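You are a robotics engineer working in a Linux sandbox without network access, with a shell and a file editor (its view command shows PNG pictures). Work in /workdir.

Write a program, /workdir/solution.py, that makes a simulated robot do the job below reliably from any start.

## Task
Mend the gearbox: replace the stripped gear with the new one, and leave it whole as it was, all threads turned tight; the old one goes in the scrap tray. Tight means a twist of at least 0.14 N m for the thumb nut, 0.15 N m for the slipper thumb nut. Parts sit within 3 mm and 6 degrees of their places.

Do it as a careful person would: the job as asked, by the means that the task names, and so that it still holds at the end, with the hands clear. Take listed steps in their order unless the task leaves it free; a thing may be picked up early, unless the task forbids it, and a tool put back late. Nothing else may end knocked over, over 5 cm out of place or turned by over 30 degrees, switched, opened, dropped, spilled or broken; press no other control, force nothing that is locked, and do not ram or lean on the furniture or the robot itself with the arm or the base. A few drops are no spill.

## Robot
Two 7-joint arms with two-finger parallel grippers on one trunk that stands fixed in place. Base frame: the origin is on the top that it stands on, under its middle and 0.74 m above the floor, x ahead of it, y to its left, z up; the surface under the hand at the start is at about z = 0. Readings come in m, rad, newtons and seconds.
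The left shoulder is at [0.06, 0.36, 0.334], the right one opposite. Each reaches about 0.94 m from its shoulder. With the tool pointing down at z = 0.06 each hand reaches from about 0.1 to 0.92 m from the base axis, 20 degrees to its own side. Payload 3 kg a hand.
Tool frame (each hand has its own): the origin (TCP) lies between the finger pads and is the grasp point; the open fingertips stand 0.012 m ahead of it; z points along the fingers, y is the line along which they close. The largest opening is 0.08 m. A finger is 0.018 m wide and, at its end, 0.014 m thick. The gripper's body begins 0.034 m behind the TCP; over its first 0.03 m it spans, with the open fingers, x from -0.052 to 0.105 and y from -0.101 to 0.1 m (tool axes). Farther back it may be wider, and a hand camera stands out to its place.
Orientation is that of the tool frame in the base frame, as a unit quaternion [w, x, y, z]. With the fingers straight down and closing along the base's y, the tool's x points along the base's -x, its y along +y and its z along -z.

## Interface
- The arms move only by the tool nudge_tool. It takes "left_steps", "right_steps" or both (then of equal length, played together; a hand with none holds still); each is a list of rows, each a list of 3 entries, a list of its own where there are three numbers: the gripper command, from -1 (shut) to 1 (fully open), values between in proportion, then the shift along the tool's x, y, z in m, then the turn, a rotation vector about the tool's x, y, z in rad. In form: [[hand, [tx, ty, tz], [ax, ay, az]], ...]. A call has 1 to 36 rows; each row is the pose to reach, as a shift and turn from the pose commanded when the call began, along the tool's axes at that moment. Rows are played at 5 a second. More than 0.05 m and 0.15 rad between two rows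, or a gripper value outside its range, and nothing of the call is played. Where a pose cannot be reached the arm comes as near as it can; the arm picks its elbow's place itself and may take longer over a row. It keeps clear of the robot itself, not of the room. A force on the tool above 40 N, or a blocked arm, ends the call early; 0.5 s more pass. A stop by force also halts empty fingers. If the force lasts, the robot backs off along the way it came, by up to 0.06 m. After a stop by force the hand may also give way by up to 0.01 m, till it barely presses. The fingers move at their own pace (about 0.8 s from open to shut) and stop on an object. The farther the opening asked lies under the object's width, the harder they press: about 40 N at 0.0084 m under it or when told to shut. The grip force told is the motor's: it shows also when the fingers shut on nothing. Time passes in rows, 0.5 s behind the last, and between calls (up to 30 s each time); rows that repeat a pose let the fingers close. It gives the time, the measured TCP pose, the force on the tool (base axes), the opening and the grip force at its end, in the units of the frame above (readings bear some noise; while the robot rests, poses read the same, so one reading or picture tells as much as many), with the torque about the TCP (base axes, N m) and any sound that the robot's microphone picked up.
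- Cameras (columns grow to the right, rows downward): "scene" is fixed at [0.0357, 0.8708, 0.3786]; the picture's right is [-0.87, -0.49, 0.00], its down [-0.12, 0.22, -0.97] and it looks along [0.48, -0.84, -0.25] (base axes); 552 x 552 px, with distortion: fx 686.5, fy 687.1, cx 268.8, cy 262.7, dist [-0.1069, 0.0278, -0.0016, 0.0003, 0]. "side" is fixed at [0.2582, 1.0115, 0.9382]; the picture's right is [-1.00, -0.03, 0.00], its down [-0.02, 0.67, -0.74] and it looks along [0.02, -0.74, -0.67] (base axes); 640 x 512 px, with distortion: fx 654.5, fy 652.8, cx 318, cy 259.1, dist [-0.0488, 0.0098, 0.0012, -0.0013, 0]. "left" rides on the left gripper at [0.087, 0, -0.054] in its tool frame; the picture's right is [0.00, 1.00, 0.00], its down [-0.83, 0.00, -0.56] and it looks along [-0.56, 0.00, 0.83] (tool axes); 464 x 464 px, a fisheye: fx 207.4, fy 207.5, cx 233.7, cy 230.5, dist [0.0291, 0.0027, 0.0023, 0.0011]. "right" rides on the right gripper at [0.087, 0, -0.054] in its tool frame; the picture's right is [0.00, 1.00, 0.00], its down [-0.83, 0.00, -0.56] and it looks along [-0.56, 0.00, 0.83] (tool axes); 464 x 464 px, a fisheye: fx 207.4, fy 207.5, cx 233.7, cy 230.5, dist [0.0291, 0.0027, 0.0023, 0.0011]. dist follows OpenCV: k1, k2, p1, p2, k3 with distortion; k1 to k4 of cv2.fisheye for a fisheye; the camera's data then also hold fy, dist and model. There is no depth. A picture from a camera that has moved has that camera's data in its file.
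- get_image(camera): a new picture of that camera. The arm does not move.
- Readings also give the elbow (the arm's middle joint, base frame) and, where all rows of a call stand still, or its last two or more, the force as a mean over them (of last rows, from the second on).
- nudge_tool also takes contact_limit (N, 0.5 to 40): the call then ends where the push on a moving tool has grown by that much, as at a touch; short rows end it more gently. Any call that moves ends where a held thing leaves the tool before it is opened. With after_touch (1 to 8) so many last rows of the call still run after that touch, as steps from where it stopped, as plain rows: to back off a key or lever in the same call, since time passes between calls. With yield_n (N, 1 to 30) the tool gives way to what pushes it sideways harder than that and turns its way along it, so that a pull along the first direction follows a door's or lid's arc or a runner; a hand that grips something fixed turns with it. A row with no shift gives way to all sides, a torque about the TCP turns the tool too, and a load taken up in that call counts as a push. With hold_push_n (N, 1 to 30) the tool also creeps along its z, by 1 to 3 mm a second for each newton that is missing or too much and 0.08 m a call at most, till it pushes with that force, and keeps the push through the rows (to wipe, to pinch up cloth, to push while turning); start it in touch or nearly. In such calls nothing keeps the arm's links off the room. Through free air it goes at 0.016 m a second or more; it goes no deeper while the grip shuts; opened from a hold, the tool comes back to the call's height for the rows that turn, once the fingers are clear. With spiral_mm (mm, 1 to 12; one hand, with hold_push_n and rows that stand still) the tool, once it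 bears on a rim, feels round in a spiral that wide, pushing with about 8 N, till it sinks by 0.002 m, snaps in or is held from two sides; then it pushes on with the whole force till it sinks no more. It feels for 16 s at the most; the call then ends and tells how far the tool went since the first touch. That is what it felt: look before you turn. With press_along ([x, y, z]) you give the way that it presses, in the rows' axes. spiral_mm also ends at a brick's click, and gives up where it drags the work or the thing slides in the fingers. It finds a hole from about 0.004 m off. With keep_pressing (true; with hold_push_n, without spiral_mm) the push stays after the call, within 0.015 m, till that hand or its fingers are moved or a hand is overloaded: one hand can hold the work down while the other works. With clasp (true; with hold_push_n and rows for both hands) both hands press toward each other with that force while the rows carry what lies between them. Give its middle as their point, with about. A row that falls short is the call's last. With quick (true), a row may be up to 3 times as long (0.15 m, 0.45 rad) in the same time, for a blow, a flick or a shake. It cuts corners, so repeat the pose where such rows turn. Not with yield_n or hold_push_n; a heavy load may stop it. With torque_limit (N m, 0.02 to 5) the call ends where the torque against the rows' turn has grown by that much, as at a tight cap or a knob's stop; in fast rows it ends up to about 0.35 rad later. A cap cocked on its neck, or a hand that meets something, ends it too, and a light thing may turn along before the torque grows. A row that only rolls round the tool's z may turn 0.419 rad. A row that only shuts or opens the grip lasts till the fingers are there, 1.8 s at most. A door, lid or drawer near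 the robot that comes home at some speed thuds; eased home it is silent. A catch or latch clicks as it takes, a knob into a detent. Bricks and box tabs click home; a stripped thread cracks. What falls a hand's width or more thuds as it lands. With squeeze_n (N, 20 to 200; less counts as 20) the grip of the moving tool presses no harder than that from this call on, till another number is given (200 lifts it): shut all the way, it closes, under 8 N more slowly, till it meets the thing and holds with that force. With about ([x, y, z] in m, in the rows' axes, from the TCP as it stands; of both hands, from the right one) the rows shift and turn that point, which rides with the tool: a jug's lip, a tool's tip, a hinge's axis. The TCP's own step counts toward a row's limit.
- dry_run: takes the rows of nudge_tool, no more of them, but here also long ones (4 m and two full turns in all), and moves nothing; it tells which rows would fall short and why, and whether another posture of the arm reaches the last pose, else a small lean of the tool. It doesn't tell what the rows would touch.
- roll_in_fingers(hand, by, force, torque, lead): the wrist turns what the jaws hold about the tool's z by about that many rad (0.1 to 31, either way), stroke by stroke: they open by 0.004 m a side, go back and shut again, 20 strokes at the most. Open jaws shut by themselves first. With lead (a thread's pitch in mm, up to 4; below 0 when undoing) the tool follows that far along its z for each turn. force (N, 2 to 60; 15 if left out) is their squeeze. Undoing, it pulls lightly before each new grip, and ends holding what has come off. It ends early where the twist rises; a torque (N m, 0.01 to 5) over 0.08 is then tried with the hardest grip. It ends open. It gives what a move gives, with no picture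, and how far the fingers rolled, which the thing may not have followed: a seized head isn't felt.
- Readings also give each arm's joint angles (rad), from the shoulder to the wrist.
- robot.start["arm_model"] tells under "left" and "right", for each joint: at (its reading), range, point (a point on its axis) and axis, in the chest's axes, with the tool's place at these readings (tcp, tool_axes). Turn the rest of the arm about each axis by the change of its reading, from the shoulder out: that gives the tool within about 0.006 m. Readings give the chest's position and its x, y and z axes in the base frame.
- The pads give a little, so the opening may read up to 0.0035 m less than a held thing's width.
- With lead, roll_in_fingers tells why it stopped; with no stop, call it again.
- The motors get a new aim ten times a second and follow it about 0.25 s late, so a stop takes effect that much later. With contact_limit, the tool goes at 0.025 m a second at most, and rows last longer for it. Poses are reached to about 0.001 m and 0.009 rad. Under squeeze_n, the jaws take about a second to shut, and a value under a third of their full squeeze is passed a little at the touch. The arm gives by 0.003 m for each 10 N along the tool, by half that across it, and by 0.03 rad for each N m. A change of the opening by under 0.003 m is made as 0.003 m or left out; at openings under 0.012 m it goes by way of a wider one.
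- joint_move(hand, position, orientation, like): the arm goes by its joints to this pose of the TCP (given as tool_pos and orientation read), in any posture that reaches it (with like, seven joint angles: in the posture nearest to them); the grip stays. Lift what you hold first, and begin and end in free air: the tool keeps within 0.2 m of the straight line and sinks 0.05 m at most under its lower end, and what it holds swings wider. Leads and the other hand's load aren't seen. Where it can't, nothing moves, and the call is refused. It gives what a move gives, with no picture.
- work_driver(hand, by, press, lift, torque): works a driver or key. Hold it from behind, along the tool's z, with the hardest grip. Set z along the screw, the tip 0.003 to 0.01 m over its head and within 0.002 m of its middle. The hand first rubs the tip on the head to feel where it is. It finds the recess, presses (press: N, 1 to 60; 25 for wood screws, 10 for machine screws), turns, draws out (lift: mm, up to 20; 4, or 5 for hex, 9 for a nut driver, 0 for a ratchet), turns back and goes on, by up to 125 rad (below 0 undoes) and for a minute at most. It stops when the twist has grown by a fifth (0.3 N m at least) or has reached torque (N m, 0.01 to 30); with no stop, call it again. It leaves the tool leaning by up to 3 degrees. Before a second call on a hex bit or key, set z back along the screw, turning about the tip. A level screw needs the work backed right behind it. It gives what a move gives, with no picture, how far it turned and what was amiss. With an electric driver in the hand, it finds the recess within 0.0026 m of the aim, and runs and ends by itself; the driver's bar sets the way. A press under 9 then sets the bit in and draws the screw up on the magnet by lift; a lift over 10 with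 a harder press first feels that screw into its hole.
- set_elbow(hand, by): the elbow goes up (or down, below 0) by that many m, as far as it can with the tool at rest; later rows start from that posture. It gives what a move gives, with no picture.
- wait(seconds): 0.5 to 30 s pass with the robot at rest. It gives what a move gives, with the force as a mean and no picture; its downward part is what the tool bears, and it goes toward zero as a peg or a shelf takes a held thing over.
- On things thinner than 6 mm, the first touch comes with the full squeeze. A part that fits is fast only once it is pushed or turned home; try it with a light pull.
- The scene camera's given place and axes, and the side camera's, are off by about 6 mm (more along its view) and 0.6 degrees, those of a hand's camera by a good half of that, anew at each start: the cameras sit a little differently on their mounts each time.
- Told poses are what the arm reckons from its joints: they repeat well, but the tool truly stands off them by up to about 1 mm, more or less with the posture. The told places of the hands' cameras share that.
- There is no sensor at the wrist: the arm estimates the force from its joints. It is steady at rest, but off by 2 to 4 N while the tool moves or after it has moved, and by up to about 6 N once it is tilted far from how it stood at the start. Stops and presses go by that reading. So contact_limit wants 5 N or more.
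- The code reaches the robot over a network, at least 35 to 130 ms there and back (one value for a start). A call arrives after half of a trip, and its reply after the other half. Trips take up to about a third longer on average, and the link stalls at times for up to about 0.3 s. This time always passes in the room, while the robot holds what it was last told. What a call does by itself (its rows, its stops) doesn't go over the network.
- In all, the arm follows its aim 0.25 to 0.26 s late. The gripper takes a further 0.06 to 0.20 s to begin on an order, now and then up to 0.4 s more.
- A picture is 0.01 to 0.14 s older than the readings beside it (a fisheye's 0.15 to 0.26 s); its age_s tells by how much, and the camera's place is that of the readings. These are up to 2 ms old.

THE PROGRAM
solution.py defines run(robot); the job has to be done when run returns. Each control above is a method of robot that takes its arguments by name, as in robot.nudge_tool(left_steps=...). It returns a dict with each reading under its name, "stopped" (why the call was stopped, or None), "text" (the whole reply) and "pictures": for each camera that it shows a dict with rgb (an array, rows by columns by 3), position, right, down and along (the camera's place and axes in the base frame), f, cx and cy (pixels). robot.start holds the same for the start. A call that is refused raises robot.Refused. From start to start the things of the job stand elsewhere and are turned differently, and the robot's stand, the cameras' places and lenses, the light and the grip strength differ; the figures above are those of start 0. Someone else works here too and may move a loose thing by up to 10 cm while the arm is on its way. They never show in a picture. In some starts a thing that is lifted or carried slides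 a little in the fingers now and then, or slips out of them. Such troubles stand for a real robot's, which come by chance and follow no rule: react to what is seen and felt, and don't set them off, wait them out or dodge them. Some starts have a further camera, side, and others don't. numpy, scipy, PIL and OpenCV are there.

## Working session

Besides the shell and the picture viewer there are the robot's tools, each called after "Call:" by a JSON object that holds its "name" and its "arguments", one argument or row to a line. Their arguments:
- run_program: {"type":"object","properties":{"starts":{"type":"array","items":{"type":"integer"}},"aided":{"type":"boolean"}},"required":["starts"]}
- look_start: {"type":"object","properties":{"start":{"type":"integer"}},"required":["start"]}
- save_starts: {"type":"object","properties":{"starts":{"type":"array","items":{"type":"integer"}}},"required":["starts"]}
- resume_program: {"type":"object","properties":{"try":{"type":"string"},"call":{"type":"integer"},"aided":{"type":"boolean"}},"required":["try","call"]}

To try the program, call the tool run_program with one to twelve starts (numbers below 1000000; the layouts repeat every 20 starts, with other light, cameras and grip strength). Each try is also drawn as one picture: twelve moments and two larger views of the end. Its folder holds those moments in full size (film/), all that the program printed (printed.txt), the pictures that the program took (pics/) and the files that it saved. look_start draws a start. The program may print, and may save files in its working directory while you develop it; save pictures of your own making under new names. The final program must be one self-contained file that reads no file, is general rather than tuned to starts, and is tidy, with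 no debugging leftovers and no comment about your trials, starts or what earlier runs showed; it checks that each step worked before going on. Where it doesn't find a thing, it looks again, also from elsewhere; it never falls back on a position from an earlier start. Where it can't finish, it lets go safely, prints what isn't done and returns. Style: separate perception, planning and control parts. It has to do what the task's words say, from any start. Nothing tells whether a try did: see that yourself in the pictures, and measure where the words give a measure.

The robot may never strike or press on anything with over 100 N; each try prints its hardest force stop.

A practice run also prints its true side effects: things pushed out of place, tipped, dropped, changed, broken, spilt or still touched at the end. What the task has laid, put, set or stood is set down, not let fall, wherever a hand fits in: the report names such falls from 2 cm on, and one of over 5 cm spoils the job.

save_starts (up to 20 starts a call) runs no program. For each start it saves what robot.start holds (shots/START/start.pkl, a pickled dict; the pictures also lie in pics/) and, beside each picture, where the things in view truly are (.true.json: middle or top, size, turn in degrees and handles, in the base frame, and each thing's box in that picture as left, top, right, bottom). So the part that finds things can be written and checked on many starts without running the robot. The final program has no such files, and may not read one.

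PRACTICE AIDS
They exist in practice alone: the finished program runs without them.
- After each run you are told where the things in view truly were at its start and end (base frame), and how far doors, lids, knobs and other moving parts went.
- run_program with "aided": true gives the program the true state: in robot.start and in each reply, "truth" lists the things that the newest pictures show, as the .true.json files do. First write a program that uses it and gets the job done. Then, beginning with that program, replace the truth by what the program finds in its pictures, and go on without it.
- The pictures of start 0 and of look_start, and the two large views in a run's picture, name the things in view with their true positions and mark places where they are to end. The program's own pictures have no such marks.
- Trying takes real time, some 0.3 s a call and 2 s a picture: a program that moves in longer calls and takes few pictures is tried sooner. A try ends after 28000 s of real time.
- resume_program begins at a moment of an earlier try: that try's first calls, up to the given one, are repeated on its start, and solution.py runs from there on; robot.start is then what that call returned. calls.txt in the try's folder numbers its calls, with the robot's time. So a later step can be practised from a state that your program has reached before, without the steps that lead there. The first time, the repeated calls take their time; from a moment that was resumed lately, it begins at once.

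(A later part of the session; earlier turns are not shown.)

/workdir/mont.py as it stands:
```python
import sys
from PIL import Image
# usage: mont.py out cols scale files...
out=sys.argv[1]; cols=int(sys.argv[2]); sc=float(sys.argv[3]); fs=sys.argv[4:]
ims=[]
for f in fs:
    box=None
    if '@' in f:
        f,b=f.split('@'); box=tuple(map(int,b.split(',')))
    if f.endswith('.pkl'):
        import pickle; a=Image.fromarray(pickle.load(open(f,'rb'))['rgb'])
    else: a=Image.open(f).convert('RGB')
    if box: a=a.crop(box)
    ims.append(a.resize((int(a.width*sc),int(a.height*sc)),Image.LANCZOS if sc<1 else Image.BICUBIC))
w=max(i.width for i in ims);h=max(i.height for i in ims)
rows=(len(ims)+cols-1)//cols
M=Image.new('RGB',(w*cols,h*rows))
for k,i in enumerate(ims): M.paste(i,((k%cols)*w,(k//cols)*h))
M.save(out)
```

```bash
cd /workdir && awk '/> set_aside gear cover/{f=1} f' runs/016_start7/log.txt | cut -c1-190 | sed -n 1,125p
```

```text
> set_aside gear cover t391 real775
  183 dry right hand would fall short: row 1, 2 (row 1: the arm would meet the other arm; short by 0.034 m and 0.14 rad; another p
  184 dry right hand would fall short: row 1, 2 (row 1: the arm would meet the other arm; short by 0.043 m and 0.07 rad; no clear 
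  185 dry right hand would fall short: row 1, 2 (row 1: the arm would meet the other arm; short by 0.047 m and 0.262 rad; another 
  186 dry right hand would fall short: row 2 (row 2: the arm would meet the robot's body; short by 0.095 m and 0.0 rad; no clear p
  187 dry right hand would fall short: row 1, 2 (row 1: the arm would meet the other arm; short by 0.031 m and 0.0 rad; another po
  189 t394.2 r 8 (154.7,154.2,135.2) y45 F [0.7, 0.0, -0.4] Tz -0.32 op 41.3 g 43.5   
  190 pic  INHAND gear cover tool(-6.4,0.4,8.2) tilt 1 yaw -135.0
> set_down gear cover t394 real787
  191 t395.9 r 3 (154.3,154.1,50.5) y45 F [-1.0, -0.7, -0.1] Tz -0.16 op 41.3 g 43.3   
  192 t397.9 r 7 (155.0,153.9,19.4) y45 F [-1.9, 0.4, -0.1] Tz -0.12 op 41.3 g 43.6 c  
  193 t399.0 r 1 (155.0,153.9,19.4) y45 F [-2.1, 0.3, 0.0] Tz -0.12 op 56.3 g 0.1   
  194 t400.4 r 4 (154.1,154.0,134.8) y45 F [0.4, 0.9, -1.0] Tz -0.01 op 56.3 g 0.0   
> take_off stripped gear t400 real797
  195 t401.7 r 3 (310.9,205.6,135.2) y91 F [-1.9, 0.1, 0.6] Tz -0.07 op 40.3 g 0.1 q  
  196 t402.9 r 3 (311.0,205.1,64.5) y90 F [-0.4, 0.8, -0.7] Tz -0.01 op 40.3 g 0.0   
  197 t404.6 r 5 (310.8,204.3,41.8) y90 F [-1.1, 0.2, 0.2] Tz -0.04 op 40.3 g 0.0 c  
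  198 t405.6 r 1 (311.0,204.2,41.9) y90 F [-1.1, 0.1, 0.2] Tz -0.05 op 26.0 g 44.1 s  
  199 t407.6 r 7 (311.3,203.8,68.5) y90 F [-1.6, 0.0, -0.3] Tz -0.06 op 26.0 g 43.6 c  
  200 t408.7 r 2 (311.6,203.8,135.1) y90 F [0.1, 0.8, -0.9] Tz -0.26 op 26.0 g 43.7   
> scrap stripped gear t409 real810
  202 t411.1 r 8 (301.6,1.0,134.6) y85 F [-0.3, 0.1, -1.1] Tz -0.19 op 26.0 g 44.1   
  203 pic  INHAND stripped gear tool(0.1,0.6,11.6) tilt 0 yaw -95.0
    sight (301.0,0.1,0.0) y64.1 L0.95 A1.00 T0.95 S1.00 ERR scrap tray (-0.0,0.1,-0.0) tilt 0 yaw -25.0
= spot scrap tray True
> set_down stripped gear t411 real817
  204 t412.9 r 3 (301.1,0.2,53.8) y85 F [-0.8, -1.4, 0.0] Tz -0.15 op 26.0 g 44.3   
  205 t414.9 r 7 (300.9,0.2,23.8) y85 F [0.9, -1.7, 5.5] Tz -0.1 op 26.0 g 44.6 c  
  206 t416.0 r 1 (300.8,0.3,22.6) y85 F [-0.1, -0.5, 2.1] Tz -0.08 op 40.0 g 0.1   
  207 t417.4 r 4 (301.0,-0.3,135.0) y85 F [0.9, -0.2, -1.0] Tz -0.31 op 40.0 g 0.1   
> pick_up new gear t417 real826
  209 t419.4 r 5 (291.8,-124.3,135.0) y-1 F [-0.9, 1.1, -1.5] Tz -0.03 op 40.0 g 0.0 q  
  210 t420.8 r 4 (292.4,-124.0,100.6) y0 F [-1.3, 0.3, -0.4] Tz -0.1 op 40.0 g 0.1   
  211 pic 
    sight (292.1,-124.0,0.0) y-0.0 L0.97 A0.99 T0.71 S1.00 ERR new gear (1.1,-0.0,-0.5) tilt 0 yaw -76.0
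= spot new gear True
  212 t422.4 r 2 (292.0,-124.5,41.8) y0 F [0.2, 1.2, -1.2] Tz -0.12 op 40.0 g 0.1   
  213 t424.0 r 5 (292.0,-124.0,20.0) y0 F [-0.3, 0.6, 0.7] Tz -0.03 op 40.0 g 0.0 c  
  214 t425.3 r 1 (291.9,-124.0,20.0) y-0 F [-0.7, 0.4, 0.2] Tz -0.03 op 25.5 g 44.4 s  
  215 t426.7 r 4 (291.2,-124.7,135.3) y-0 F [-0.1, 1.0, -1.5] Tz -0.2 op 25.5 g 44.2   
> fit new gear t427 real841
  216 t430.2 r 14 (311.3,204.4,134.9) y90 F [0.5, -0.8, -0.9] Tz -0.14 op 25.5 g 44.0   
  217 pic  INHAND new gear tool(0.4,1.3,10.9) tilt 0 yaw 15.0
  218 t431.9 r 4 (311.4,204.4,68.5) y90 F [-0.5, 0.1, -1.2] Tz -0.1 op 25.5 g 44.1   
  219 t449.0 r 10 (310.9,204.1,41.7) y91 F [0.6, 2.7, -1.3] Tz -0.11 op 25.5 g 43.9 hsp STOP row 10 : it sank and bears again, or is held from two sides {'the right tool went since the first
  220 t450.1 r 1 (310.9,204.0,41.6) y91 F [0.6, 1.6, -1.8] Tz -0.11 op 40.5 g 0.0   
  221 t451.7 r 5 (310.9,203.7,134.7) y91 F [-0.6, 1.1, -1.0] Tz -0.22 op 40.5 g 0.1   
  222 pic 
    sight (310.5,206.6,22.2) y0.3 L0.79 A0.74 T0.00 S1.00 ERR new gear (0.5,2.6,-0.3) tilt 0 yaw 15.0
= shows_home new gear True
> pick_up gear cover t452 real898
  224 t453.6 r 3 (154.4,154.3,134.6) y45 F [0.0, -0.7, -1.7] Tz -0.2 op 56.6 g 0.0 q  
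  225 t454.8 r 3 (154.0,154.4,99.9) y45 F [-0.1, 0.3, 0.7] Tz -0.16 op 56.6 g 0.2   
  226 pic 
    sight (160.1,159.8,0.0) y-44.8 L0.73 A0.99 T0.99 S1.00 ERR gear cover (1.1,0.8,-0.0) tilt 0 yaw -135.0
= spot gear cover True
  227 t457.0 r 2 (153.9,154.0,46.8) y45 F [-0.4, 1.0, 1.1] Tz -0.2 op 56.6 g 0.1   
  228 t458.9 r 6 (154.8,154.5,19.3) y45 F [1.3, 0.2, 0.4] Tz -0.07 op 56.6 g 0.1 c  
  229 t460.6 r 1 (154.9,154.5,19.5) y45 F [1.4, 0.2, 0.6] Tz -0.07 op 41.4 g 43.5 s  
  230 t462.1 r 4 (154.7,154.3,134.9) y45 F [0.1, 0.9, -1.4] Tz -0.06 op 41.4 g 43.6   
> fit gear cover t462 real914
  231 t464.3 r 8 (311.3,207.4,135.3) y90 F [0.6, 0.7, -1.3] Tz -0.16 op 41.4 g 43.9   
  232 pic  INHAND gear cover tool(-6.6,1.3,8.3) tilt 0 yaw -90.0
  233 t465.8 r 2 (310.9,207.6,111.2) y90 F [-2.0, 0.7, 0.8] Tz -0.11 op 41.4 g 44.1   
  234 t487.0 r 10 (310.7,208.8,45.3) y90 F [-1.0, -1.3, 1.6] Tz -0.12 op 41.3 g 43.7 hsp STOP row 10 : it sank and bears again, or is held from two sides {'the right tool went since the firs
  235 t488.1 r 1 (310.7,208.7,45.2) y90 F [-0.9, -0.3, -0.4] Tz -0.12 op 56.3 g 0.1   
  236 t489.7 r 5 (310.5,208.7,134.9) y90 F [-0.6, 0.7, -1.2] Tz -0.19 op 56.3 g 0.2   
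  237 pic 
    sight (311.0,215.4,26.0) y0.4 L0.94 A0.08 T0.07 S1.00 ERR gear cover (1.0,-0.6,-0.0) tilt 0 yaw -90.0
= shows_home gear cover True
> pick_up thumb nut by the slipper t490 real984
  239 t492.3 r 4 (140.2,70.1,134.9) y150 F [-1.5, 1.8, 0.6] Tz -0.14 op 36.3 g 0.0 q  
  240 t493.5 r 3 (140.5,70.0,100.7) y150 F [-0.6, 0.4, -0.5] Tz -0.07 op 36.3 g 0.0   
  241 pic 
    sight (140.8,69.0,0.0) y60.0 L0.85 A1.00 T0.97 S1.00 ERR thumb nut (0.8,0.0,-0.0) tilt 0 yaw -48.0
= spot thumb nut by the slipper True
  242 t495.1 r 2 (140.6,69.8,34.1) y150 F [0.6, 1.8, 0.8] Tz -0.18 op 36.3 g 0.0   
  243 t496.7 r 5 (140.7,69.1,12.7) y150 F [-0.9, -0.2, -0.8] Tz 0.07 op 36.3 g 0.0 c  
  244 t498.3 r 1 (140.6,69.0,12.8) y150 F [-0.8, 0.1, -1.0] Tz 0.08 op 18.8 g 43.8 s  
  245 t499.8 r 4 (141.6,68.6,134.4) y150 F [0.1, 0.6, -1.5] Tz -0.06 op 18.8 g 43.8   
> fit thumb nut by the slipper t500 real1000
  246 t502.0 r 8 (311.3,140.4,135.5) y142 F [-0.6, 0.8, -0.6] Tz 0.02 op 18.8 g 44.0   
  247 pic  INHAND thumb nut tool(-0.6,-0.3,5.5) tilt 0 yaw -56.0
  248 t503.6 r 3 (311.2,140.3,76.3) y142 F [-0.9, 0.1, -1.0] Tz -0.05 op 18.8 g 43.9   
  249 t514.3 r 10 (310.7,139.3,65.6) y142 F [0.3, 1.8, -0.2] Tz -0.07 op 18.8 g 44.1 hsp STOP row 10 : it sank and bears again, or is held from two sides {'the right tool went since the firs
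> screw_down thumb nut by the slipper t514 real1034
  250 t515.6 r 1 (310.7,139.3,65.6) y142 F [0.1, 1.6, -0.7] Tz -0.06 op 19.0 g 26.9 s  
  251 t517.5 r 5 (310.8,139.7,65.5) y38 F [-1.5, 0.0, 2.1] Tz -0.05 op 19.0 g 27.1 h  
  252 t518.5 r 2 (310.7,139.7,65.6) y38 F [0.4, 3.8, -7.1] Tz -0.04 op 19.0 g 27.1   
  253 t519.4 r 1 (310.7,139.7,65.5) y38 F [-1.4, -0.1, 2.0] Tz -0.03 op 19.0 g 27.0   
= comes_away  False
  254 t520.4 r 1 (310.6,139.4,63.5) y38 F [-0.6, 0.4, 0.7] Tz -0.01 op 30.0 g 0.1   
  255 t521.3 r 1 (311.4,140.0,65.0) y38 F [0.5, -1.0, -0.3] Tz -0.06 op 30.0 g 0.1   
  256 t522.9 r 5 (311.7,140.4,65.3) y143 F [-0.7, 0.3, -1.1] Tz -0.09 op 30.0 g 0.0   
  257 t524.4 r 1 (311.1,139.5,64.8) y142 F [-2.9, -2.2, 0.5] Tz -0.06 op 19.3 g 30.1 s  
  258 t526.2 r 5 (310.6,139.6,64.7) y39 F [-3.5, -2.8, 0.3] Tz -0.03 op 19.3 g 29.5 t  
  259 t527.2 r 1 (311.2,140.1,64.4) y39 F [-0.8, -0.4, -0.9] Tz -0.05 op 30.2 g 0.1   
= twist_on_release  0.02
  260 t528.0 r 1 (311.2,140.1,64.5) y39 F [-0.8, -0.5, -0.8] Tz -0.06 op 30.2 g 0.0   
  261 t529.7 r 5 (311.5,140.5,64.7) y143 F [-1.2, 1.0, 0.2] Tz -0.06 op 30.2 g 0.1   
  262 t531.6 r 1 (310.8,139.6,64.7) y142 F [-3.0, -1.9, 1.1] Tz -0.05 op 19.0 g 25.9 s  
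  263 t533.3 r 5 (310.9,139.7,64.7) y39 F [-1.8, -1.2, 1.0] Tz -0.08 op 19.0 g 26.5 t  
  264 t534.7 r 1 (311.6,140.4,64.6) y38 F [-0.1, 0.8, -0.8] Tz -0.13 op 30.0 g 0.0   
= twist_on_release  0.05
  265 t535.6 r 1 (311.6,140.6,65.8) y38 F [-0.7, 1.5, -0.9] Tz -0.19 op 30.0 g 0.0   
  266 t537.2 r 5 (311.4,141.1,65.5) y143 F [0.2, 0.2, -0.1] Tz -0.13 op 30.0 g 0.0   
  267 t538.7 r 1 (310.6,139.9,64.8) y143 F [-1.7, -0.6, -0.8] Tz -0.07 op 19.3 g 28.7 s  
  268 t540.3 r 5 (311.1,140.1,64.8) y38 F [-2.0, -1.7, 0.9] Tz -0.04 op 19.3 g 28.5 t  
  269 t541.3 r 1 (311.4,140.8,65.1) y38 F [0.5, 0.0, -0.6] Tz -0.05 op 30.2 g 0.0   
= twist_on_release  0.01
  270 t542.2 r 1 (311.5,140.8,65.2) y38 F [0.4, -0.1, -0.6] Tz -0.06 op 30.2 g 0.0   
  271 t543.8 r 5 (310.9,139.9,64.8) y143 F [-1.3, 1.0, 0.0] Tz -0.2 op 30.2 g 0.1   
  272 t545.3 r 1 (311.2,139.3,64.5) y142 F [-2.6, -0.9, -0.6] Tz -0.15 op 18.9 g 29.6 s  
  273 t546.9 r 5 (310.4,139.4,64.4) y38 F [-2.7, -2.6, 0.3] Tz -0.08 op 18.9 g 29.1 t  
  274 t547.9 r 1 (311.1,140.4,64.3) y38 F [-1.1, 0.7, -1.7] Tz -0.1 op 30.0 g 0.0   
= twist_on_release  0.02
  275 t548.9 r 1 (311.6,140.3,64.8) y38 F [-0.8, 0.3, -1.4] Tz -0.06 op 30.0 g 0.1   
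  276 t550.6 r 5 (311.9,140.1,64.9) y143 F [-1.4, 0.0, -0.7] Tz -0.16 op 30.0 g 0.0   
  277 t552.0 r 1 (311.4,139.3,64.5) y142 F [-2.9, -1.1, -0.1] Tz -0.19 op 19.3 g 29.3 s  
  278 t554.0 r 5 (310.6,139.7,64.3) y38 F [-6.1, -4.2, 1.6] Tz -0.05 op 19.3 g 29.5 t  
  279 t555.7 r 1 (310.6,139.6,64.2) y38 F [-0.8, 0.7, -0.2] Tz -0.05 op 30.2 g 0.1   
= twist_on_release  0.0
  280 t556.6 r 1 (312.0,140.9,64.4) y38 F [-1.3, 0.5, -0.1] Tz -0.06 op 30.2 g 0.0   
  281 t558.2 r 5 (313.1,140.5,64.6) y143 F [0.2, 0.8, -0.8] Tz -0.04 op 30.2 g 0.1   
  282 t559.6 r 1 (311.0,139.6,64.2) y142 F [-1.6, -1.2, 0.2] Tz -0.09 op 19.0 g 28.0 s  
```

```bash
cd /workdir && awk '/> screw_down/{f=1} f' runs/016_start7/log.txt | grep -E ' t  | t STOP|twist' | paste - - | cut -c1-260 | awk '{print $1,$5,$6,$12,$14,$16,$NF}' | tail -28; tail -3 runs/016_start7/log.txt; grep -A28 'pick_up gear cover' runs/016_start3/log.txt | cut -c1-190; tail -22 runs/016_start4/log.txt | cut -c1-220; grep STOP runs/016_start4/log.txt | cut -c1-250
```

```text
323 (310.4,139.7,63.6) y39 -0.05 18.9 27.2 0.0
328 (310.4,139.8,63.4) y38 -0.13 19.2 28.8 -0.02
333 (310.3,139.4,63.9) y38 -0.07 18.8 27.9 -0.01
338 (311.0,139.9,63.6) y38 -0.03 19.2 29.7 -0.01
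343 (310.5,139.7,63.1) y39 -0.09 18.8 29.8 -0.01
348 (310.5,139.7,63.3) y38 -0.05 19.2 29.2 0.03
353 (312.3,141.1,64.6) y38 0.06 19.0 27.2 0.09
358 (312.1,141.1,63.6) y38 -0.1 19.0 26.2 0.08
363 (311.3,140.2,63.6) y38 -0.07 19.0 23.6 0.18
368 (311.9,140.7,63.6) y38 0.03 19.0 23.2 0.17
373 (311.7,140.5,63.7) y38 -0.02 19.0 22.9 0.06
378 (311.2,140.2,63.9) y39 0.27 18.9 23.2 0.22
383 (311.7,140.6,63.8) y38 0.05 18.9 24.1 0.09
388 (311.7,140.6,63.4) y38 -0.18 19.0 22.9 0.07
393 (311.4,140.4,63.7) y38 -0.13 19.0 24.9 0.11
398 (311.5,140.6,63.8) y38 0.08 19.0 24.5 0.07
403 (311.6,140.5,63.7) y38 -0.04 19.0 22.8 0.03
408 (311.0,140.2,63.5) y96 0.08 19.0 23.1 0.04
413 (312.1,140.8,63.4) y39 0.06 19.0 22.8 0.08
418 (310.6,139.8,63.7) y124 0.13 19.0 25.9 0.18
423 (312.1,140.9,63.4) y39 -0.03 18.9 23.1 0.16
428 (311.4,140.4,63.8) y38 0.18 18.9 23.7 0.2
433 (311.9,140.8,63.5) y38 -0.2 19.0 22.9 0.0
438 (311.8,140.8,63.3) y39 -0.04 19.0 22.6 0.13
443 (312.1,140.8,63.5) y38 0.04 19.0 22.6 0.04
448 (312.0,140.9,63.5) y38 -0.23 19.0 23.4 -0.11
453 (311.6,140.6,63.6) y38 0.01 19.0 23.8 0.13
458 (311.4,140.6,63.8) y39 -0.04 18.9 23.6 0.09
  460 t814.0 r 5 (311.0,139.9,220.0) y39 F [-0.3, -0.1, -1.4] Tz -0.18 op 30.0 g 0.1   
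gearbox (311.1,215.4,0.0) 0.32449772004589766 mount (-3.7,-1.2,6.6,-2.1,-7.0,2.0)
END t814 real1571
> pick_up gear cover t415 real795
  215 t416.4 r 3 (159.4,122.0,134.8) y90 F [-0.5, 0.2, 1.3] Tz -0.01 op 56.5 g 0.1 q  
  216 t417.6 r 3 (160.1,122.2,99.7) y90 F [-0.8, -0.7, 0.4] Tz 0.07 op 56.5 g 0.0   
  217 pic 
    sight (160.3,131.1,0.0) y0.3 L0.52 A1.00 T1.00 S1.00 ERR gear cover (0.3,1.1,0.0) tilt 0 yaw -90.0
    sight (160.1,131.2,0.0) y0.1 L0.51 A1.00 T1.00 S1.00 ERR gear cover (0.1,1.2,0.0) tilt 0 yaw -90.0
    sight (-40.6,14.1,0.0) y91.8 L0.75 A0.42 T0.29 S0.00
    sight (11.2,10.9,0.0) y139.0 L0.74 A0.42 T0.21 S0.00
    sight (-45.8,10.3,0.0) y69.7 L0.73 A0.30 T0.15 S0.00
= spot gear cover False
> look_for gear cover t418 real809
  218 t426.8 r 2 (160.1,122.6,135.4) y90 F [-0.9, -0.4, 0.1] Tz 0.03 op 56.5 g 0.1   
  219 t429.0 r 4 (309.3,165.5,299.5) y90 F [-0.2, -0.5, 0.6] Tz -0.05 op 56.5 g 0.1 q  
  220 t431.1 r 8 (399.8,99.8,340.2) y-0 F [-2.7, 0.4, 1.2] Tz -0.14 op 56.5 g 0.1 q  
  221 pic 
    sight (159.8,129.9,0.0) y0.7 L0.76 A1.00 T1.00 S1.00 ERR gear cover (-0.2,-0.1,-0.0) tilt 0 yaw -90.0
= spot gear cover True
  222 t432.8 r 2 (310.6,164.8,300.2) y-0 F [-1.3, -0.7, 0.2] Tz 0.02 op 56.5 g 0.0 q  
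  224 t435.4 r 6 (159.7,121.7,134.4) y90 F [0.2, -0.6, 2.2] Tz 0.06 op 56.5 g 0.1 q  
  225 t436.6 r 3 (160.1,122.1,100.2) y91 F [-1.1, 0.0, 1.2] Tz -0.01 op 56.5 g 0.0   
  226 pic 
    sight (160.1,131.2,0.0) y0.1 L0.53 A1.00 T0.98 S1.00 ERR gear cover (0.1,1.2,-0.0) tilt 0 yaw -90.0
    sight (160.0,131.2,0.0) y0.2 L0.53 A1.00 T0.98 S1.00 ERR gear cover (-0.0,1.2,0.0) tilt 0 yaw -90.0
    sight (-35.4,12.5,0.0) y-117.2 L0.67 A0.44 T0.33 S1.00
    sight (153.9,188.3,0.0) y-167.8 L0.52 A0.76 T0.74 S0.93
    sight (-10.5,-37.1,0.0) y152.7 L0.70 A0.45 T0.24 S0.00
= spot gear cover False
> look_for gear cover t437 real840
  227 t444.8 r 1 (160.5,121.6,134.8) y91 F [-0.1, -0.8, 0.5] Tz -0.16 op 56.5 g 0.0   
--
!  pick_up gear cover Failure the gear cover does not keep still
> stand_clear  t502 real941
  259 t502.2 r 1 (309.3,164.9,300.4) y-0 F [-0.4, -0.4, 1.2] Tz -0.01 op 56.5 g 0.1   
gearbox (309.9,165.0,0.0) 0.16725454366280462 mount (-2.1,1.5,0.6,4.2,-9.1,0.2)
END t502 real942
  235 dry right hand would fall short: row 1, 2 (row 1: the arm would meet the robot's body; short by 0.162 m and 1.309 rad; anoth
  236 dry right hand would fall short: row 1, 2, 3 (row 1: the arm would meet the robot's body; short by 0.104 m and 1.431 rad; an
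  237 dry right hand would fall short: row 1, 2, 3, 4 (row 1: the arm would meet the robot's body; short by 0.069 m and 1.134 rad;
  238 dry right hand would fall short: row 1, 2, 3 (row 1: the arm would meet the robot's body; short by 0.115 m and 1.169 rad; an
  239 dry right hand would fall short: row 2, 3 (row 2: joint 1 at its end (1 is at the shoulder); short by 0.21 m and 1.117 rad; 
  240 dry right hand would fall short: row 1, 2, 3, 4 (row 1: the arm would meet the robot's body; short by 0.052 m and 1.204 rad;
  241 dry right hand would fall short: row 1, 2, 3, 4 (row 1: the arm would meet the robot's body; short by 0.065 m and 1.379 rad;
  242 dry right hand would fall short: row 1, 2, 3, 4 (row 1: the arm would meet the robot's body; short by 0.06 m and 1.134 rad; 
  243 dry right hand would fall short: row 1, 2, 3, 4 (row 1: the arm would meet the robot's body; short by 0.058 m and 1.379 rad;
  244 dry right hand would fall short: row 1, 2, 3, 4 (row 1: the arm would meet the robot's body; short by 0.061 m and 1.204 rad;
  245 dry right hand would fall short: row 1, 2, 3, 4 (row 1: the arm would meet the robot's body; short by 0.067 m and 1.204 rad;
  246 dry right hand would fall short: row 1, 2, 3, 4 (row 1: the arm would meet the robot's body; short by 0.07 m and 1.134 rad; 
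  247 dry right hand would fall short: row 1, 2, 3, 4 (row 1: the arm would meet the robot's body; short by 0.07 m and 1.379 rad; 
  248 dry right hand would fall short: row 1, 2, 3, 4 (row 1: the arm would meet the robot's body; short by 0.059 m and 1.379 rad;
!  set_aside new gear Failure no such place is in reach
!  recover new gear Failure no such place is in reach
> stand_clear  t422 real880
  249 t429.4 r 20 (335.2,-125.3,19.2) y-105 F [-0.7, 2.7, 0.1] Tz 0.02 op 26.1 g 46.2 c STOP row 19 : the force on the tool changed by as much as was asked 
  250 t430.4 r 1 (335.0,-125.7,19.1) y-105 F [-1.1, 3.4, -1.2] Tz -0.01 op 38.0 g 0.1   
  251 t431.6 r 6 (334.5,-125.7,101.1) y-105 F [-0.2, 2.5, 0.2] Tz -0.08 op 38.0 g 0.0   
gearbox (310.8,165.9,0.0) 0.27297090024741144 mount (-2.0,0.8,-3.7,3.5,-8.2,6.5)
END t432 real891
  48 t109.1 r 1 (170.4,190.0,12.7) y-120 F [-0.5, 1.7, 1.1] Tz 0.04 op 39.9 g 0.0  STOP row 1 : the force on the tool passed its limit at 40 N (the readings are from after the stop) 
  73 t144.1 r 7 (260.0,10.2,13.2) y90 F [-0.1, 1.4, 0.0] Tz 0.09 op 34.7 g 45.5 c STOP row 7 : the force on the tool changed by as much as was asked 
  86 t161.8 r 7 (279.4,-59.9,13.2) y90 F [0.4, 1.6, 0.2] Tz 0.16 op 54.1 g 46.3 c STOP row 7 : the force on the tool changed by as much as was asked 
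  99 t180.9 r 7 (180.1,-40.0,18.8) y90 F [-0.4, 1.5, -1.1] Tz 0.07 op 38.6 g 46.2 c STOP row 7 : the force on the tool changed by as much as was asked 
  126 t260.2 r 7 (199.7,250.2,16.4) y120 F [-0.9, 2.8, 0.5] Tz -0.01 op 18.8 g 45.4 c STOP row 7 : the force on the tool changed by as much as was asked 
  172 t368.8 r 7 (199.8,-100.0,15.7) y120 F [-0.6, 1.3, 3.3] Tz 0.09 op 18.8 g 45.6 c STOP row 7 : the force on the tool changed by as much as was asked 
  198 t406.6 r 7 (157.0,83.0,23.8) y15 F [-1.5, 1.0, 0.1] Tz 0.03 op 26.1 g 46.3 c STOP row 7 : the force on the tool changed by as much as was asked 
  249 t429.4 r 20 (335.2,-125.3,19.2) y-105 F [-0.7, 2.7, 0.1] Tz 0.02 op 26.1 g 46.2 c STOP row 19 : the force on the tool changed by as much as was asked 
```

```bash
cd /workdir && grep -A22 'pick_up new gear' runs/016_start4/log.txt | cut -c1-330; sed -n '/> set_down slipper thumb/,+5p' runs/016_start4/log.txt | cut -c1-200; grep -c dry runs/016_start*/log.txt;  grep -h 'ERR' runs/016_start*/log.txt | cut -c1-140; grep -h INHAND runs/016_start*/log.txt
```

```text
> pick_up new gear t409 real798
  202 t413.3 r 14 (336.9,-124.5,134.6) y-105 F [-0.9, 1.6, -1.4] Tz -0.12 op 40.3 g 0.0 q  
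  203 t414.8 r 3 (336.9,-124.4,99.7) y-105 F [-1.9, 0.6, -0.2] Tz -0.05 op 40.3 g 0.1   
  204 pic 
    sight (335.1,-125.6,0.0) y-0.0 L0.96 A0.98 T0.87 S1.00 ERR new gear (1.1,-0.6,-0.5) tilt 0 yaw -105.0
= spot new gear True
  205 t417.7 r 2 (335.5,-125.9,42.2) y-105 F [0.5, 1.8, -0.5] Tz 0.02 op 40.3 g 0.1   
  206 t419.3 r 5 (334.8,-125.3,19.5) y-105 F [0.8, 2.8, -0.9] Tz 0.07 op 40.3 g 0.2 c  
  207 t420.3 r 1 (334.8,-125.3,19.4) y-105 F [0.8, 2.8, -0.9] Tz 0.06 op 26.1 g 45.8 s  
  208 t421.5 r 4 (334.8,-126.2,102.1) y-105 F [-0.8, 1.0, -1.3] Tz -0.19 op 26.1 g 46.4   
!  pick_up new gear Blocked the right hand did not get to [ 0.335 -0.125  0.135]
> recover new gear t422 real814
> set_aside new gear t422 real814
  209 dry right hand would fall short: row 1, 2 (row 1: the arm would meet the robot's body; short by 0.198 m and 0.262 rad; anoth
  210 dry right hand would fall short: row 1, 2 (row 1: the arm would meet the robot's body; short by 0.169 m and 0.262 rad; anoth
  211 dry right hand would fall short: row 1, 2 (row 1: the arm would meet the robot's body; short by 0.188 m and 0.803 rad; anoth
  212 dry right hand would fall short: row 1, 2 (row 1: the arm would meet the robot's body; short by 0.209 m and 1.309 rad; anoth
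  213 dry right hand would fall short: row 1, 2 (row 1: the arm would meet the robot's body; short by 0.178 m and 0.803 rad; anoth
  214 dry right hand would fall short: row 1, 2 (row 1: the arm would meet the robot's body; short by 0.199 m and 0.262 rad; anoth
  215 dry right hand would fall short: row 1, 2 (row 1: the arm would meet the robot's body; short by 0.188 m and 1.309 rad; anoth
  216 dry right hand would fall short: row 1, 2 (row 1: the arm would meet the robot's body; short by 0.207 m and 0.803 rad; anoth
  217 dry right hand would fall short: row 1, 2 (row 1: the arm would meet the robot's body; short by 0.228 m and 0.262 rad; anoth
  218 dry right hand would fall short: row 1, 2, 3 (row 1: the arm would meet the robot's body; short by 0.099 m and 0.925 rad; an
  219 dry right hand would fall short: row 1, 2 (row 1: the arm would meet the robot's body; short by 0.2 m and 0.803 rad; another
  220 dry right hand would fall short: row 1, 2 (row 1: the arm would meet the robot's body; short by 0.217 m and 1.309 rad; anoth
  221 dry right hand would fall short: row 1, 2 (row 1: the arm would meet the robot's body; short by 0.189 m and 1.309 rad; anoth
  222 dry right hand would fall short: row 1, 2 (row 1: the arm would meet the robot's body; short by 0.228 m and 0.803 rad; anoth
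  223 dry right hand would fall short: row 1, 2, 3 (row 1: the arm would meet the robot's body; short by 0.104 m and 1.169 rad; an
  224 dry right hand would fall short: row 1, 2, 3 (row 1: the arm would meet the robot's body; short by 0.114 m and 0.925 rad; an
  225 dry right hand would fall short: row 1, 2, 3 (row 1: the arm would meet the robot's body; short by 0.099 m and 0.925 rad; an
  226 dry right hand would fall short: row 1, 2, 3 (row 1: the arm would meet the robot's body; short by 0.09 m and 0.925 rad; ano
  227 dry right hand would fall short: row 1, 2 (row 1: the arm would meet the robot's body; short by 0.201 m and 0.262 rad; anoth
  228 dry right hand would fall short: row 1, 2, 3 (row 1: the arm would meet the robot's body; short by 0.086 m and 1.169 rad; an
> set_down slipper thumb nut t105 real226
  46 t106.2 r 3 (170.4,190.5,43.9) y-120 F [-0.8, 0.5, -0.9] Tz 0.07 op 23.1 g 46.1   
  47 t108.2 r 7 (170.3,190.7,14.0) y-120 F [-0.7, 3.0, 2.2] Tz 0.02 op 23.1 g 45.3 c  
  48 t109.1 r 1 (170.4,190.0,12.7) y-120 F [-0.5, 1.7, 1.1] Tz 0.04 op 39.9 g 0.0  STOP row 1 : the force on the tool passed its limit at 40 N (the readings are from after the stop) 
  49 t110.5 r 4 (170.2,189.8,135.1) y-120 F [-0.6, 1.8, -0.1] Tz -0.1 op 39.9 g 0.1   
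> take_off slipper spring t110 real237
runs/016_start11/log.txt:3
runs/016_start3/log.txt:1
runs/016_start4/log.txt:42
runs/016_start7/log.txt:10
    sight (423.3,210.9,0.0) y-0.0 L0.93 A1.00 T1.00 S1.00 ERR new gear (-0.7,-0.1,-0.5) tilt 0 yaw 83.0
    sight (402.1,-61.0,0.0) y81.7 L0.90 A1.00 T1.00 S1.00 ERR scrap tray (-0.9,0.0,0.0) tilt 0 yaw 172.0
    sight (402.9,-63.5,0.0) y81.7 L0.96 A1.00 T0.92 S1.00 ERR scrap tray (-0.1,-2.5,-0.0) tilt 0 yaw 172.0
    sight (423.7,210.4,0.0) y-0.0 L0.97 A0.99 T0.85 S1.00 ERR new gear (-0.3,-0.6,-0.5) tilt 0 yaw 83.0
    sight (310.1,156.0,22.2) y0.1 L0.83 A0.73 T0.00 S1.00 ERR new gear (0.1,2.0,-0.3) tilt 0 yaw 39.0
    sight (160.1,139.4,0.0) y-0.6 L0.53 A1.00 T0.96 S1.00 ERR gear cover (0.1,-0.6,0.0) tilt 0 yaw -90.0
    sight (160.2,139.7,0.0) y-0.6 L0.53 A1.00 T0.97 S1.00 ERR gear cover (0.2,-0.3,-0.0) tilt 0 yaw -90.0
    sight (159.6,138.4,0.0) y-0.0 L0.78 A1.00 T1.00 S1.00 ERR gear cover (-0.4,-1.6,-0.0) tilt 0 yaw -90.0
    sight (160.5,140.1,0.0) y-0.4 L0.49 A1.00 T0.97 S1.00 ERR gear cover (0.5,0.1,-0.0) tilt 0 yaw -90.0
    sight (160.5,139.8,0.0) y-0.7 L0.50 A1.00 T0.98 S1.00 ERR gear cover (0.5,-0.2,-0.0) tilt 0 yaw -90.0
    sight (159.2,138.6,0.0) y0.0 L0.79 A1.00 T1.00 S1.00 ERR gear cover (-0.8,-1.4,-0.0) tilt 0 yaw -90.0
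    sight (160.0,140.2,0.0) y-0.1 L0.33 A1.00 T0.97 S1.00 ERR gear cover (0.0,0.2,-0.0) tilt 0 yaw -90.0
    sight (160.4,140.0,0.0) y-0.7 L0.33 A1.00 T0.97 S1.00 ERR gear cover (0.4,-0.0,0.0) tilt 0 yaw -90.0
    sight (159.3,138.5,0.0) y-0.1 L0.78 A1.00 T1.00 S1.00 ERR gear cover (-0.7,-1.5,-0.0) tilt 0 yaw -90.0
    sight (160.3,138.7,0.0) y-0.2 L0.32 A1.00 T0.98 S1.00 ERR gear cover (0.3,-1.3,-0.0) tilt 0 yaw -90.0
    sight (160.3,139.5,0.0) y-0.2 L0.33 A1.00 T0.98 S1.00 ERR gear cover (0.3,-0.5,-0.0) tilt 0 yaw -90.0
    sight (158.8,138.7,0.0) y-0.1 L0.79 A1.00 T1.00 S1.00 ERR gear cover (-1.2,-1.3,-0.0) tilt 0 yaw -90.0
    sight (160.4,139.7,0.0) y-0.4 L0.33 A1.00 T0.98 S1.00 ERR gear cover (0.4,-0.3,-0.0) tilt 0 yaw -90.0
    sight (160.3,139.3,0.0) y-0.6 L0.32 A1.00 T0.98 S1.00 ERR gear cover (0.3,-0.7,-0.0) tilt 0 yaw -90.0
    sight (159.3,138.5,0.0) y-0.0 L0.79 A1.00 T1.00 S1.00 ERR gear cover (-0.7,-1.5,-0.0) tilt 0 yaw -90.0
    sight (246.1,193.9,0.0) y-0.0 L0.92 A1.00 T1.00 S0.96 ERR new gear (-1.9,0.9,-0.5) tilt 0 yaw -81.0
    sight (372.3,-1.5,0.0) y129.2 L0.91 A1.00 T1.00 S1.00 ERR scrap tray (-0.7,0.5,-0.0) tilt 0 yaw 39.0
    sight (372.0,-2.3,0.0) y129.1 L0.96 A1.00 T0.97 S1.00 ERR scrap tray (-1.0,-0.3,-0.0) tilt 0 yaw 39.0
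    sight (246.4,193.3,0.0) y-0.0 L0.97 A0.99 T0.87 S0.99 ERR new gear (-1.6,0.3,-0.5) tilt 0 yaw -81.0
    sight (309.9,156.5,22.2) y0.2 L0.80 A0.78 T0.00 S1.00 ERR new gear (-0.1,2.5,-0.3) tilt 0 yaw -169.0
    sight (160.3,131.1,0.0) y0.3 L0.52 A1.00 T1.00 S1.00 ERR gear cover (0.3,1.1,0.0) tilt 0 yaw -90.0
    sight (160.1,131.2,0.0) y0.1 L0.51 A1.00 T1.00 S1.00 ERR gear cover (0.1,1.2,0.0) tilt 0 yaw -90.0
    sight (159.8,129.9,0.0) y0.7 L0.76 A1.00 T1.00 S1.00 ERR gear cover (-0.2,-0.1,-0.0) tilt 0 yaw -90.0
    sight (160.1,131.2,0.0) y0.1 L0.53 A1.00 T0.98 S1.00 ERR gear cover (0.1,1.2,-0.0) tilt 0 yaw -90.0
    sight (160.0,131.2,0.0) y0.2 L0.53 A1.00 T0.98 S1.00 ERR gear cover (-0.0,1.2,0.0) tilt 0 yaw -90.0
    sight (159.8,130.1,0.0) y0.6 L0.76 A1.00 T1.00 S1.00 ERR gear cover (-0.2,0.1,-0.0) tilt 0 yaw -90.0
    sight (160.1,131.4,0.0) y0.2 L0.52 A1.00 T0.98 S1.00 ERR gear cover (0.1,1.4,-0.0) tilt 0 yaw -90.0
    sight (160.1,131.5,0.0) y0.2 L0.52 A1.00 T0.97 S1.00 ERR gear cover (0.1,1.5,-0.0) tilt 0 yaw -90.0
    sight (159.5,129.4,0.0) y0.7 L0.75 A1.00 T1.00 S1.00 ERR gear cover (-0.5,-0.6,-0.0) tilt 0 yaw -90.0
    sight (160.1,131.3,0.0) y0.5 L0.53 A1.00 T0.98 S1.00 ERR gear cover (0.1,1.3,-0.0) tilt 0 yaw -90.0
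    sight (160.0,131.2,0.0) y0.2 L0.53 A1.00 T0.98 S1.00 ERR gear cover (0.0,1.2,0.0) tilt 0 yaw -90.0
    sight (159.6,130.2,0.0) y0.7 L0.76 A1.00 T1.00 S1.00 ERR gear cover (-0.4,0.2,-0.0) tilt 0 yaw -90.0
    sight (160.3,131.2,0.0) y0.3 L0.53 A1.00 T1.00 S1.00 ERR gear cover (0.3,1.2,-0.0) tilt 0 yaw -90.0
    sight (160.3,131.3,0.0) y0.2 L0.55 A1.00 T0.99 S1.00 ERR gear cover (0.3,1.3,0.0) tilt 0 yaw -90.0
    sight (159.6,130.1,0.0) y0.6 L0.76 A1.00 T1.00 S1.00 ERR gear cover (-0.4,0.1,-0.0) tilt 0 yaw -90.0
    sight (337.2,-124.3,0.0) y-0.0 L0.93 A1.00 T0.95 S1.00 ERR new gear (3.2,0.7,-0.5) tilt 0 yaw -105.0
    sight (158.2,82.0,0.0) y15.0 L0.91 A1.00 T1.00 S1.00 ERR scrap tray (2.2,-0.0,-0.0) tilt 0 yaw -75.0
    sight (156.1,83.1,0.0) y14.7 L0.95 A1.00 T0.96 S1.00 ERR scrap tray (0.1,1.1,-0.0) tilt 0 yaw -75.0
    sight (335.1,-125.6,0.0) y-0.0 L0.96 A0.98 T0.87 S1.00 ERR new gear (1.1,-0.6,-0.5) tilt 0 yaw -105.0
    sight (292.3,-124.4,0.0) y-0.0 L0.92 A0.96 T0.87 S1.00 ERR new gear (1.3,-0.4,-0.5) tilt 0 yaw -76.0
    sight (301.8,0.6,0.0) y64.8 L0.92 A1.00 T1.00 S1.00 ERR scrap tray (0.8,0.6,-0.0) tilt 0 yaw -25.0
    sight (301.0,0.1,0.0) y64.1 L0.95 A1.00 T0.95 S1.00 ERR scrap tray (-0.0,0.1,-0.0) tilt 0 yaw -25.0
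    sight (292.1,-124.0,0.0) y-0.0 L0.97 A0.99 T0.71 S1.00 ERR new gear (1.1,-0.0,-0.5) tilt 0 yaw -76.0
    sight (310.5,206.6,22.2) y0.3 L0.79 A0.74 T0.00 S1.00 ERR new gear (0.5,2.6,-0.3) tilt 0 yaw 15.0
    sight (160.1,159.8,0.0) y-44.8 L0.73 A0.99 T0.99 S1.00 ERR gear cover (1.1,0.8,-0.0) tilt 0 yaw -135.0
    sight (311.0,215.4,26.0) y0.4 L0.94 A0.08 T0.07 S1.00 ERR gear cover (1.0,-0.6,-0.0) tilt 0 yaw -90.0
    sight (140.8,69.0,0.0) y60.0 L0.85 A1.00 T0.97 S1.00 ERR thumb nut (0.8,0.0,-0.0) tilt 0 yaw -48.0
  45 pic  INHAND slipper thumb nut tool(-0.1,0.5,6.2) tilt 0 yaw -5.0
  58 pic  INHAND slipper spring tool(1.1,0.0,7.3) tilt 0 yaw -180.0
  72 pic  INHAND pressure plate tool(0.7,0.6,8.5) tilt 1 yaw -90.0
  85 pic  INHAND slipper spur gear tool(0.5,-0.1,8.7) tilt 1 yaw -120.0
  98 pic  INHAND inner slipper plate tool(-0.4,0.6,14.2) tilt 0 yaw -60.0
  125 pic  INHAND thumb nut tool(0.0,0.4,9.4) tilt 0 yaw -9.0
  170 pic  INHAND thumb nut tool(0.1,0.3,9.6) tilt 0 yaw -89.0
  183 pic  INHAND gear cover tool(-7.3,-0.0,8.4) tilt 1 yaw -90.0
  197 pic  INHAND stripped gear tool(1.5,-1.0,10.7) tilt 0 yaw 62.0
  211 pic  INHAND new gear tool(0.2,0.4,11.1) tilt 0 yaw 39.0
  43 pic  INHAND slipper thumb nut tool(0.3,-0.2,6.8) tilt 0 yaw -8.0
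  56 pic  INHAND slipper spring tool(0.1,0.0,6.4) tilt 0 yaw -60.0
  70 pic  INHAND pressure plate tool(-0.4,-0.3,8.1) tilt 0 yaw -90.0
  83 pic  INHAND slipper spur gear tool(0.1,0.0,9.9) tilt 0 yaw -120.0
  96 pic  INHAND inner slipper plate tool(0.2,-0.1,15.0) tilt 0 yaw -90.0
  123 pic  INHAND thumb nut tool(0.3,-0.2,9.2) tilt 0 yaw -9.0
  168 pic  INHAND thumb nut tool(-0.2,-0.5,8.8) tilt 1 yaw -63.0
  181 pic  INHAND gear cover tool(-7.4,-0.1,9.0) tilt 0 yaw -90.0
  194 pic  INHAND stripped gear tool(-0.3,0.0,11.9) tilt 0 yaw -51.0
  208 pic  INHAND new gear tool(1.0,-0.2,10.8) tilt 0 yaw -170.0
  45 pic  INHAND slipper thumb nut tool(-0.2,0.4,7.2) tilt 0 yaw -5.0
  58 pic  INHAND slipper spring tool(1.0,-0.1,6.4) tilt 0 yaw 180.0
  71 pic  INHAND pressure plate tool(0.3,-0.0,8.2) tilt 0 yaw -90.0
  84 pic  INHAND slipper spur gear tool(0.8,0.4,9.9) tilt 1 yaw -91.0
  97 pic  INHAND inner slipper plate tool(1.4,0.1,14.2) tilt 0 yaw -90.0
  124 pic  INHAND thumb nut tool(0.4,0.5,9.0) tilt 0 yaw -127.0
  170 pic  INHAND thumb nut tool(1.5,0.9,9.4) tilt 0 yaw -78.0
  183 pic  INHAND gear cover tool(-7.4,-0.6,8.6) tilt 0 yaw -136.0
  196 pic  INHAND stripped gear tool(0.3,-0.3,11.2) tilt 0 yaw -166.0
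  48 pic  INHAND slipper thumb nut tool(0.2,-1.5,7.3) tilt 0 yaw -5.0
  61 pic  INHAND slipper spring tool(-0.6,0.7,6.4) tilt 1 yaw -90.0
  74 pic  INHAND pressure plate tool(0.9,0.3,8.3) tilt 0 yaw -90.0
  87 pic  INHAND slipper spur gear tool(1.3,0.6,8.6) tilt 0 yaw -120.0
  100 pic  INHAND inner slipper plate tool(0.0,0.5,13.9) tilt 0 yaw -91.0
  127 pic  INHAND thumb nut tool(-0.6,-1.4,9.9) tilt 0 yaw -37.0
  172 pic  INHAND thumb nut tool(0.2,0.3,7.8) tilt 0 yaw -48.0
  190 pic  INHAND gear cover tool(-6.4,0.4,8.2) tilt 1 yaw -135.0
  203 pic  INHAND stripped gear tool(0.1,0.6,11.6) tilt 0 yaw -95.0
  217 pic  INHAND new gear tool(0.4,1.3,10.9) tilt 0 yaw 15.0
  232 pic  INHAND gear cover tool(-6.6,1.3,8.3) tilt 0 yaw -90.0
  247 pic  INHAND thumb nut tool(-0.6,-0.3,5.5) tilt 0 yaw -56.0
```

```bash
cd /workdir && python3 mont.py t1.png 3 1 runs/016_start3/p0217.pkl runs/016_start7/p0226.pkl runs/016_start7/p0222.pkl runs/016_start7/p0217.pkl runs/016_start7/p0232.pkl runs/016_start7/p0247.pkl
```

```text
(no output)
```

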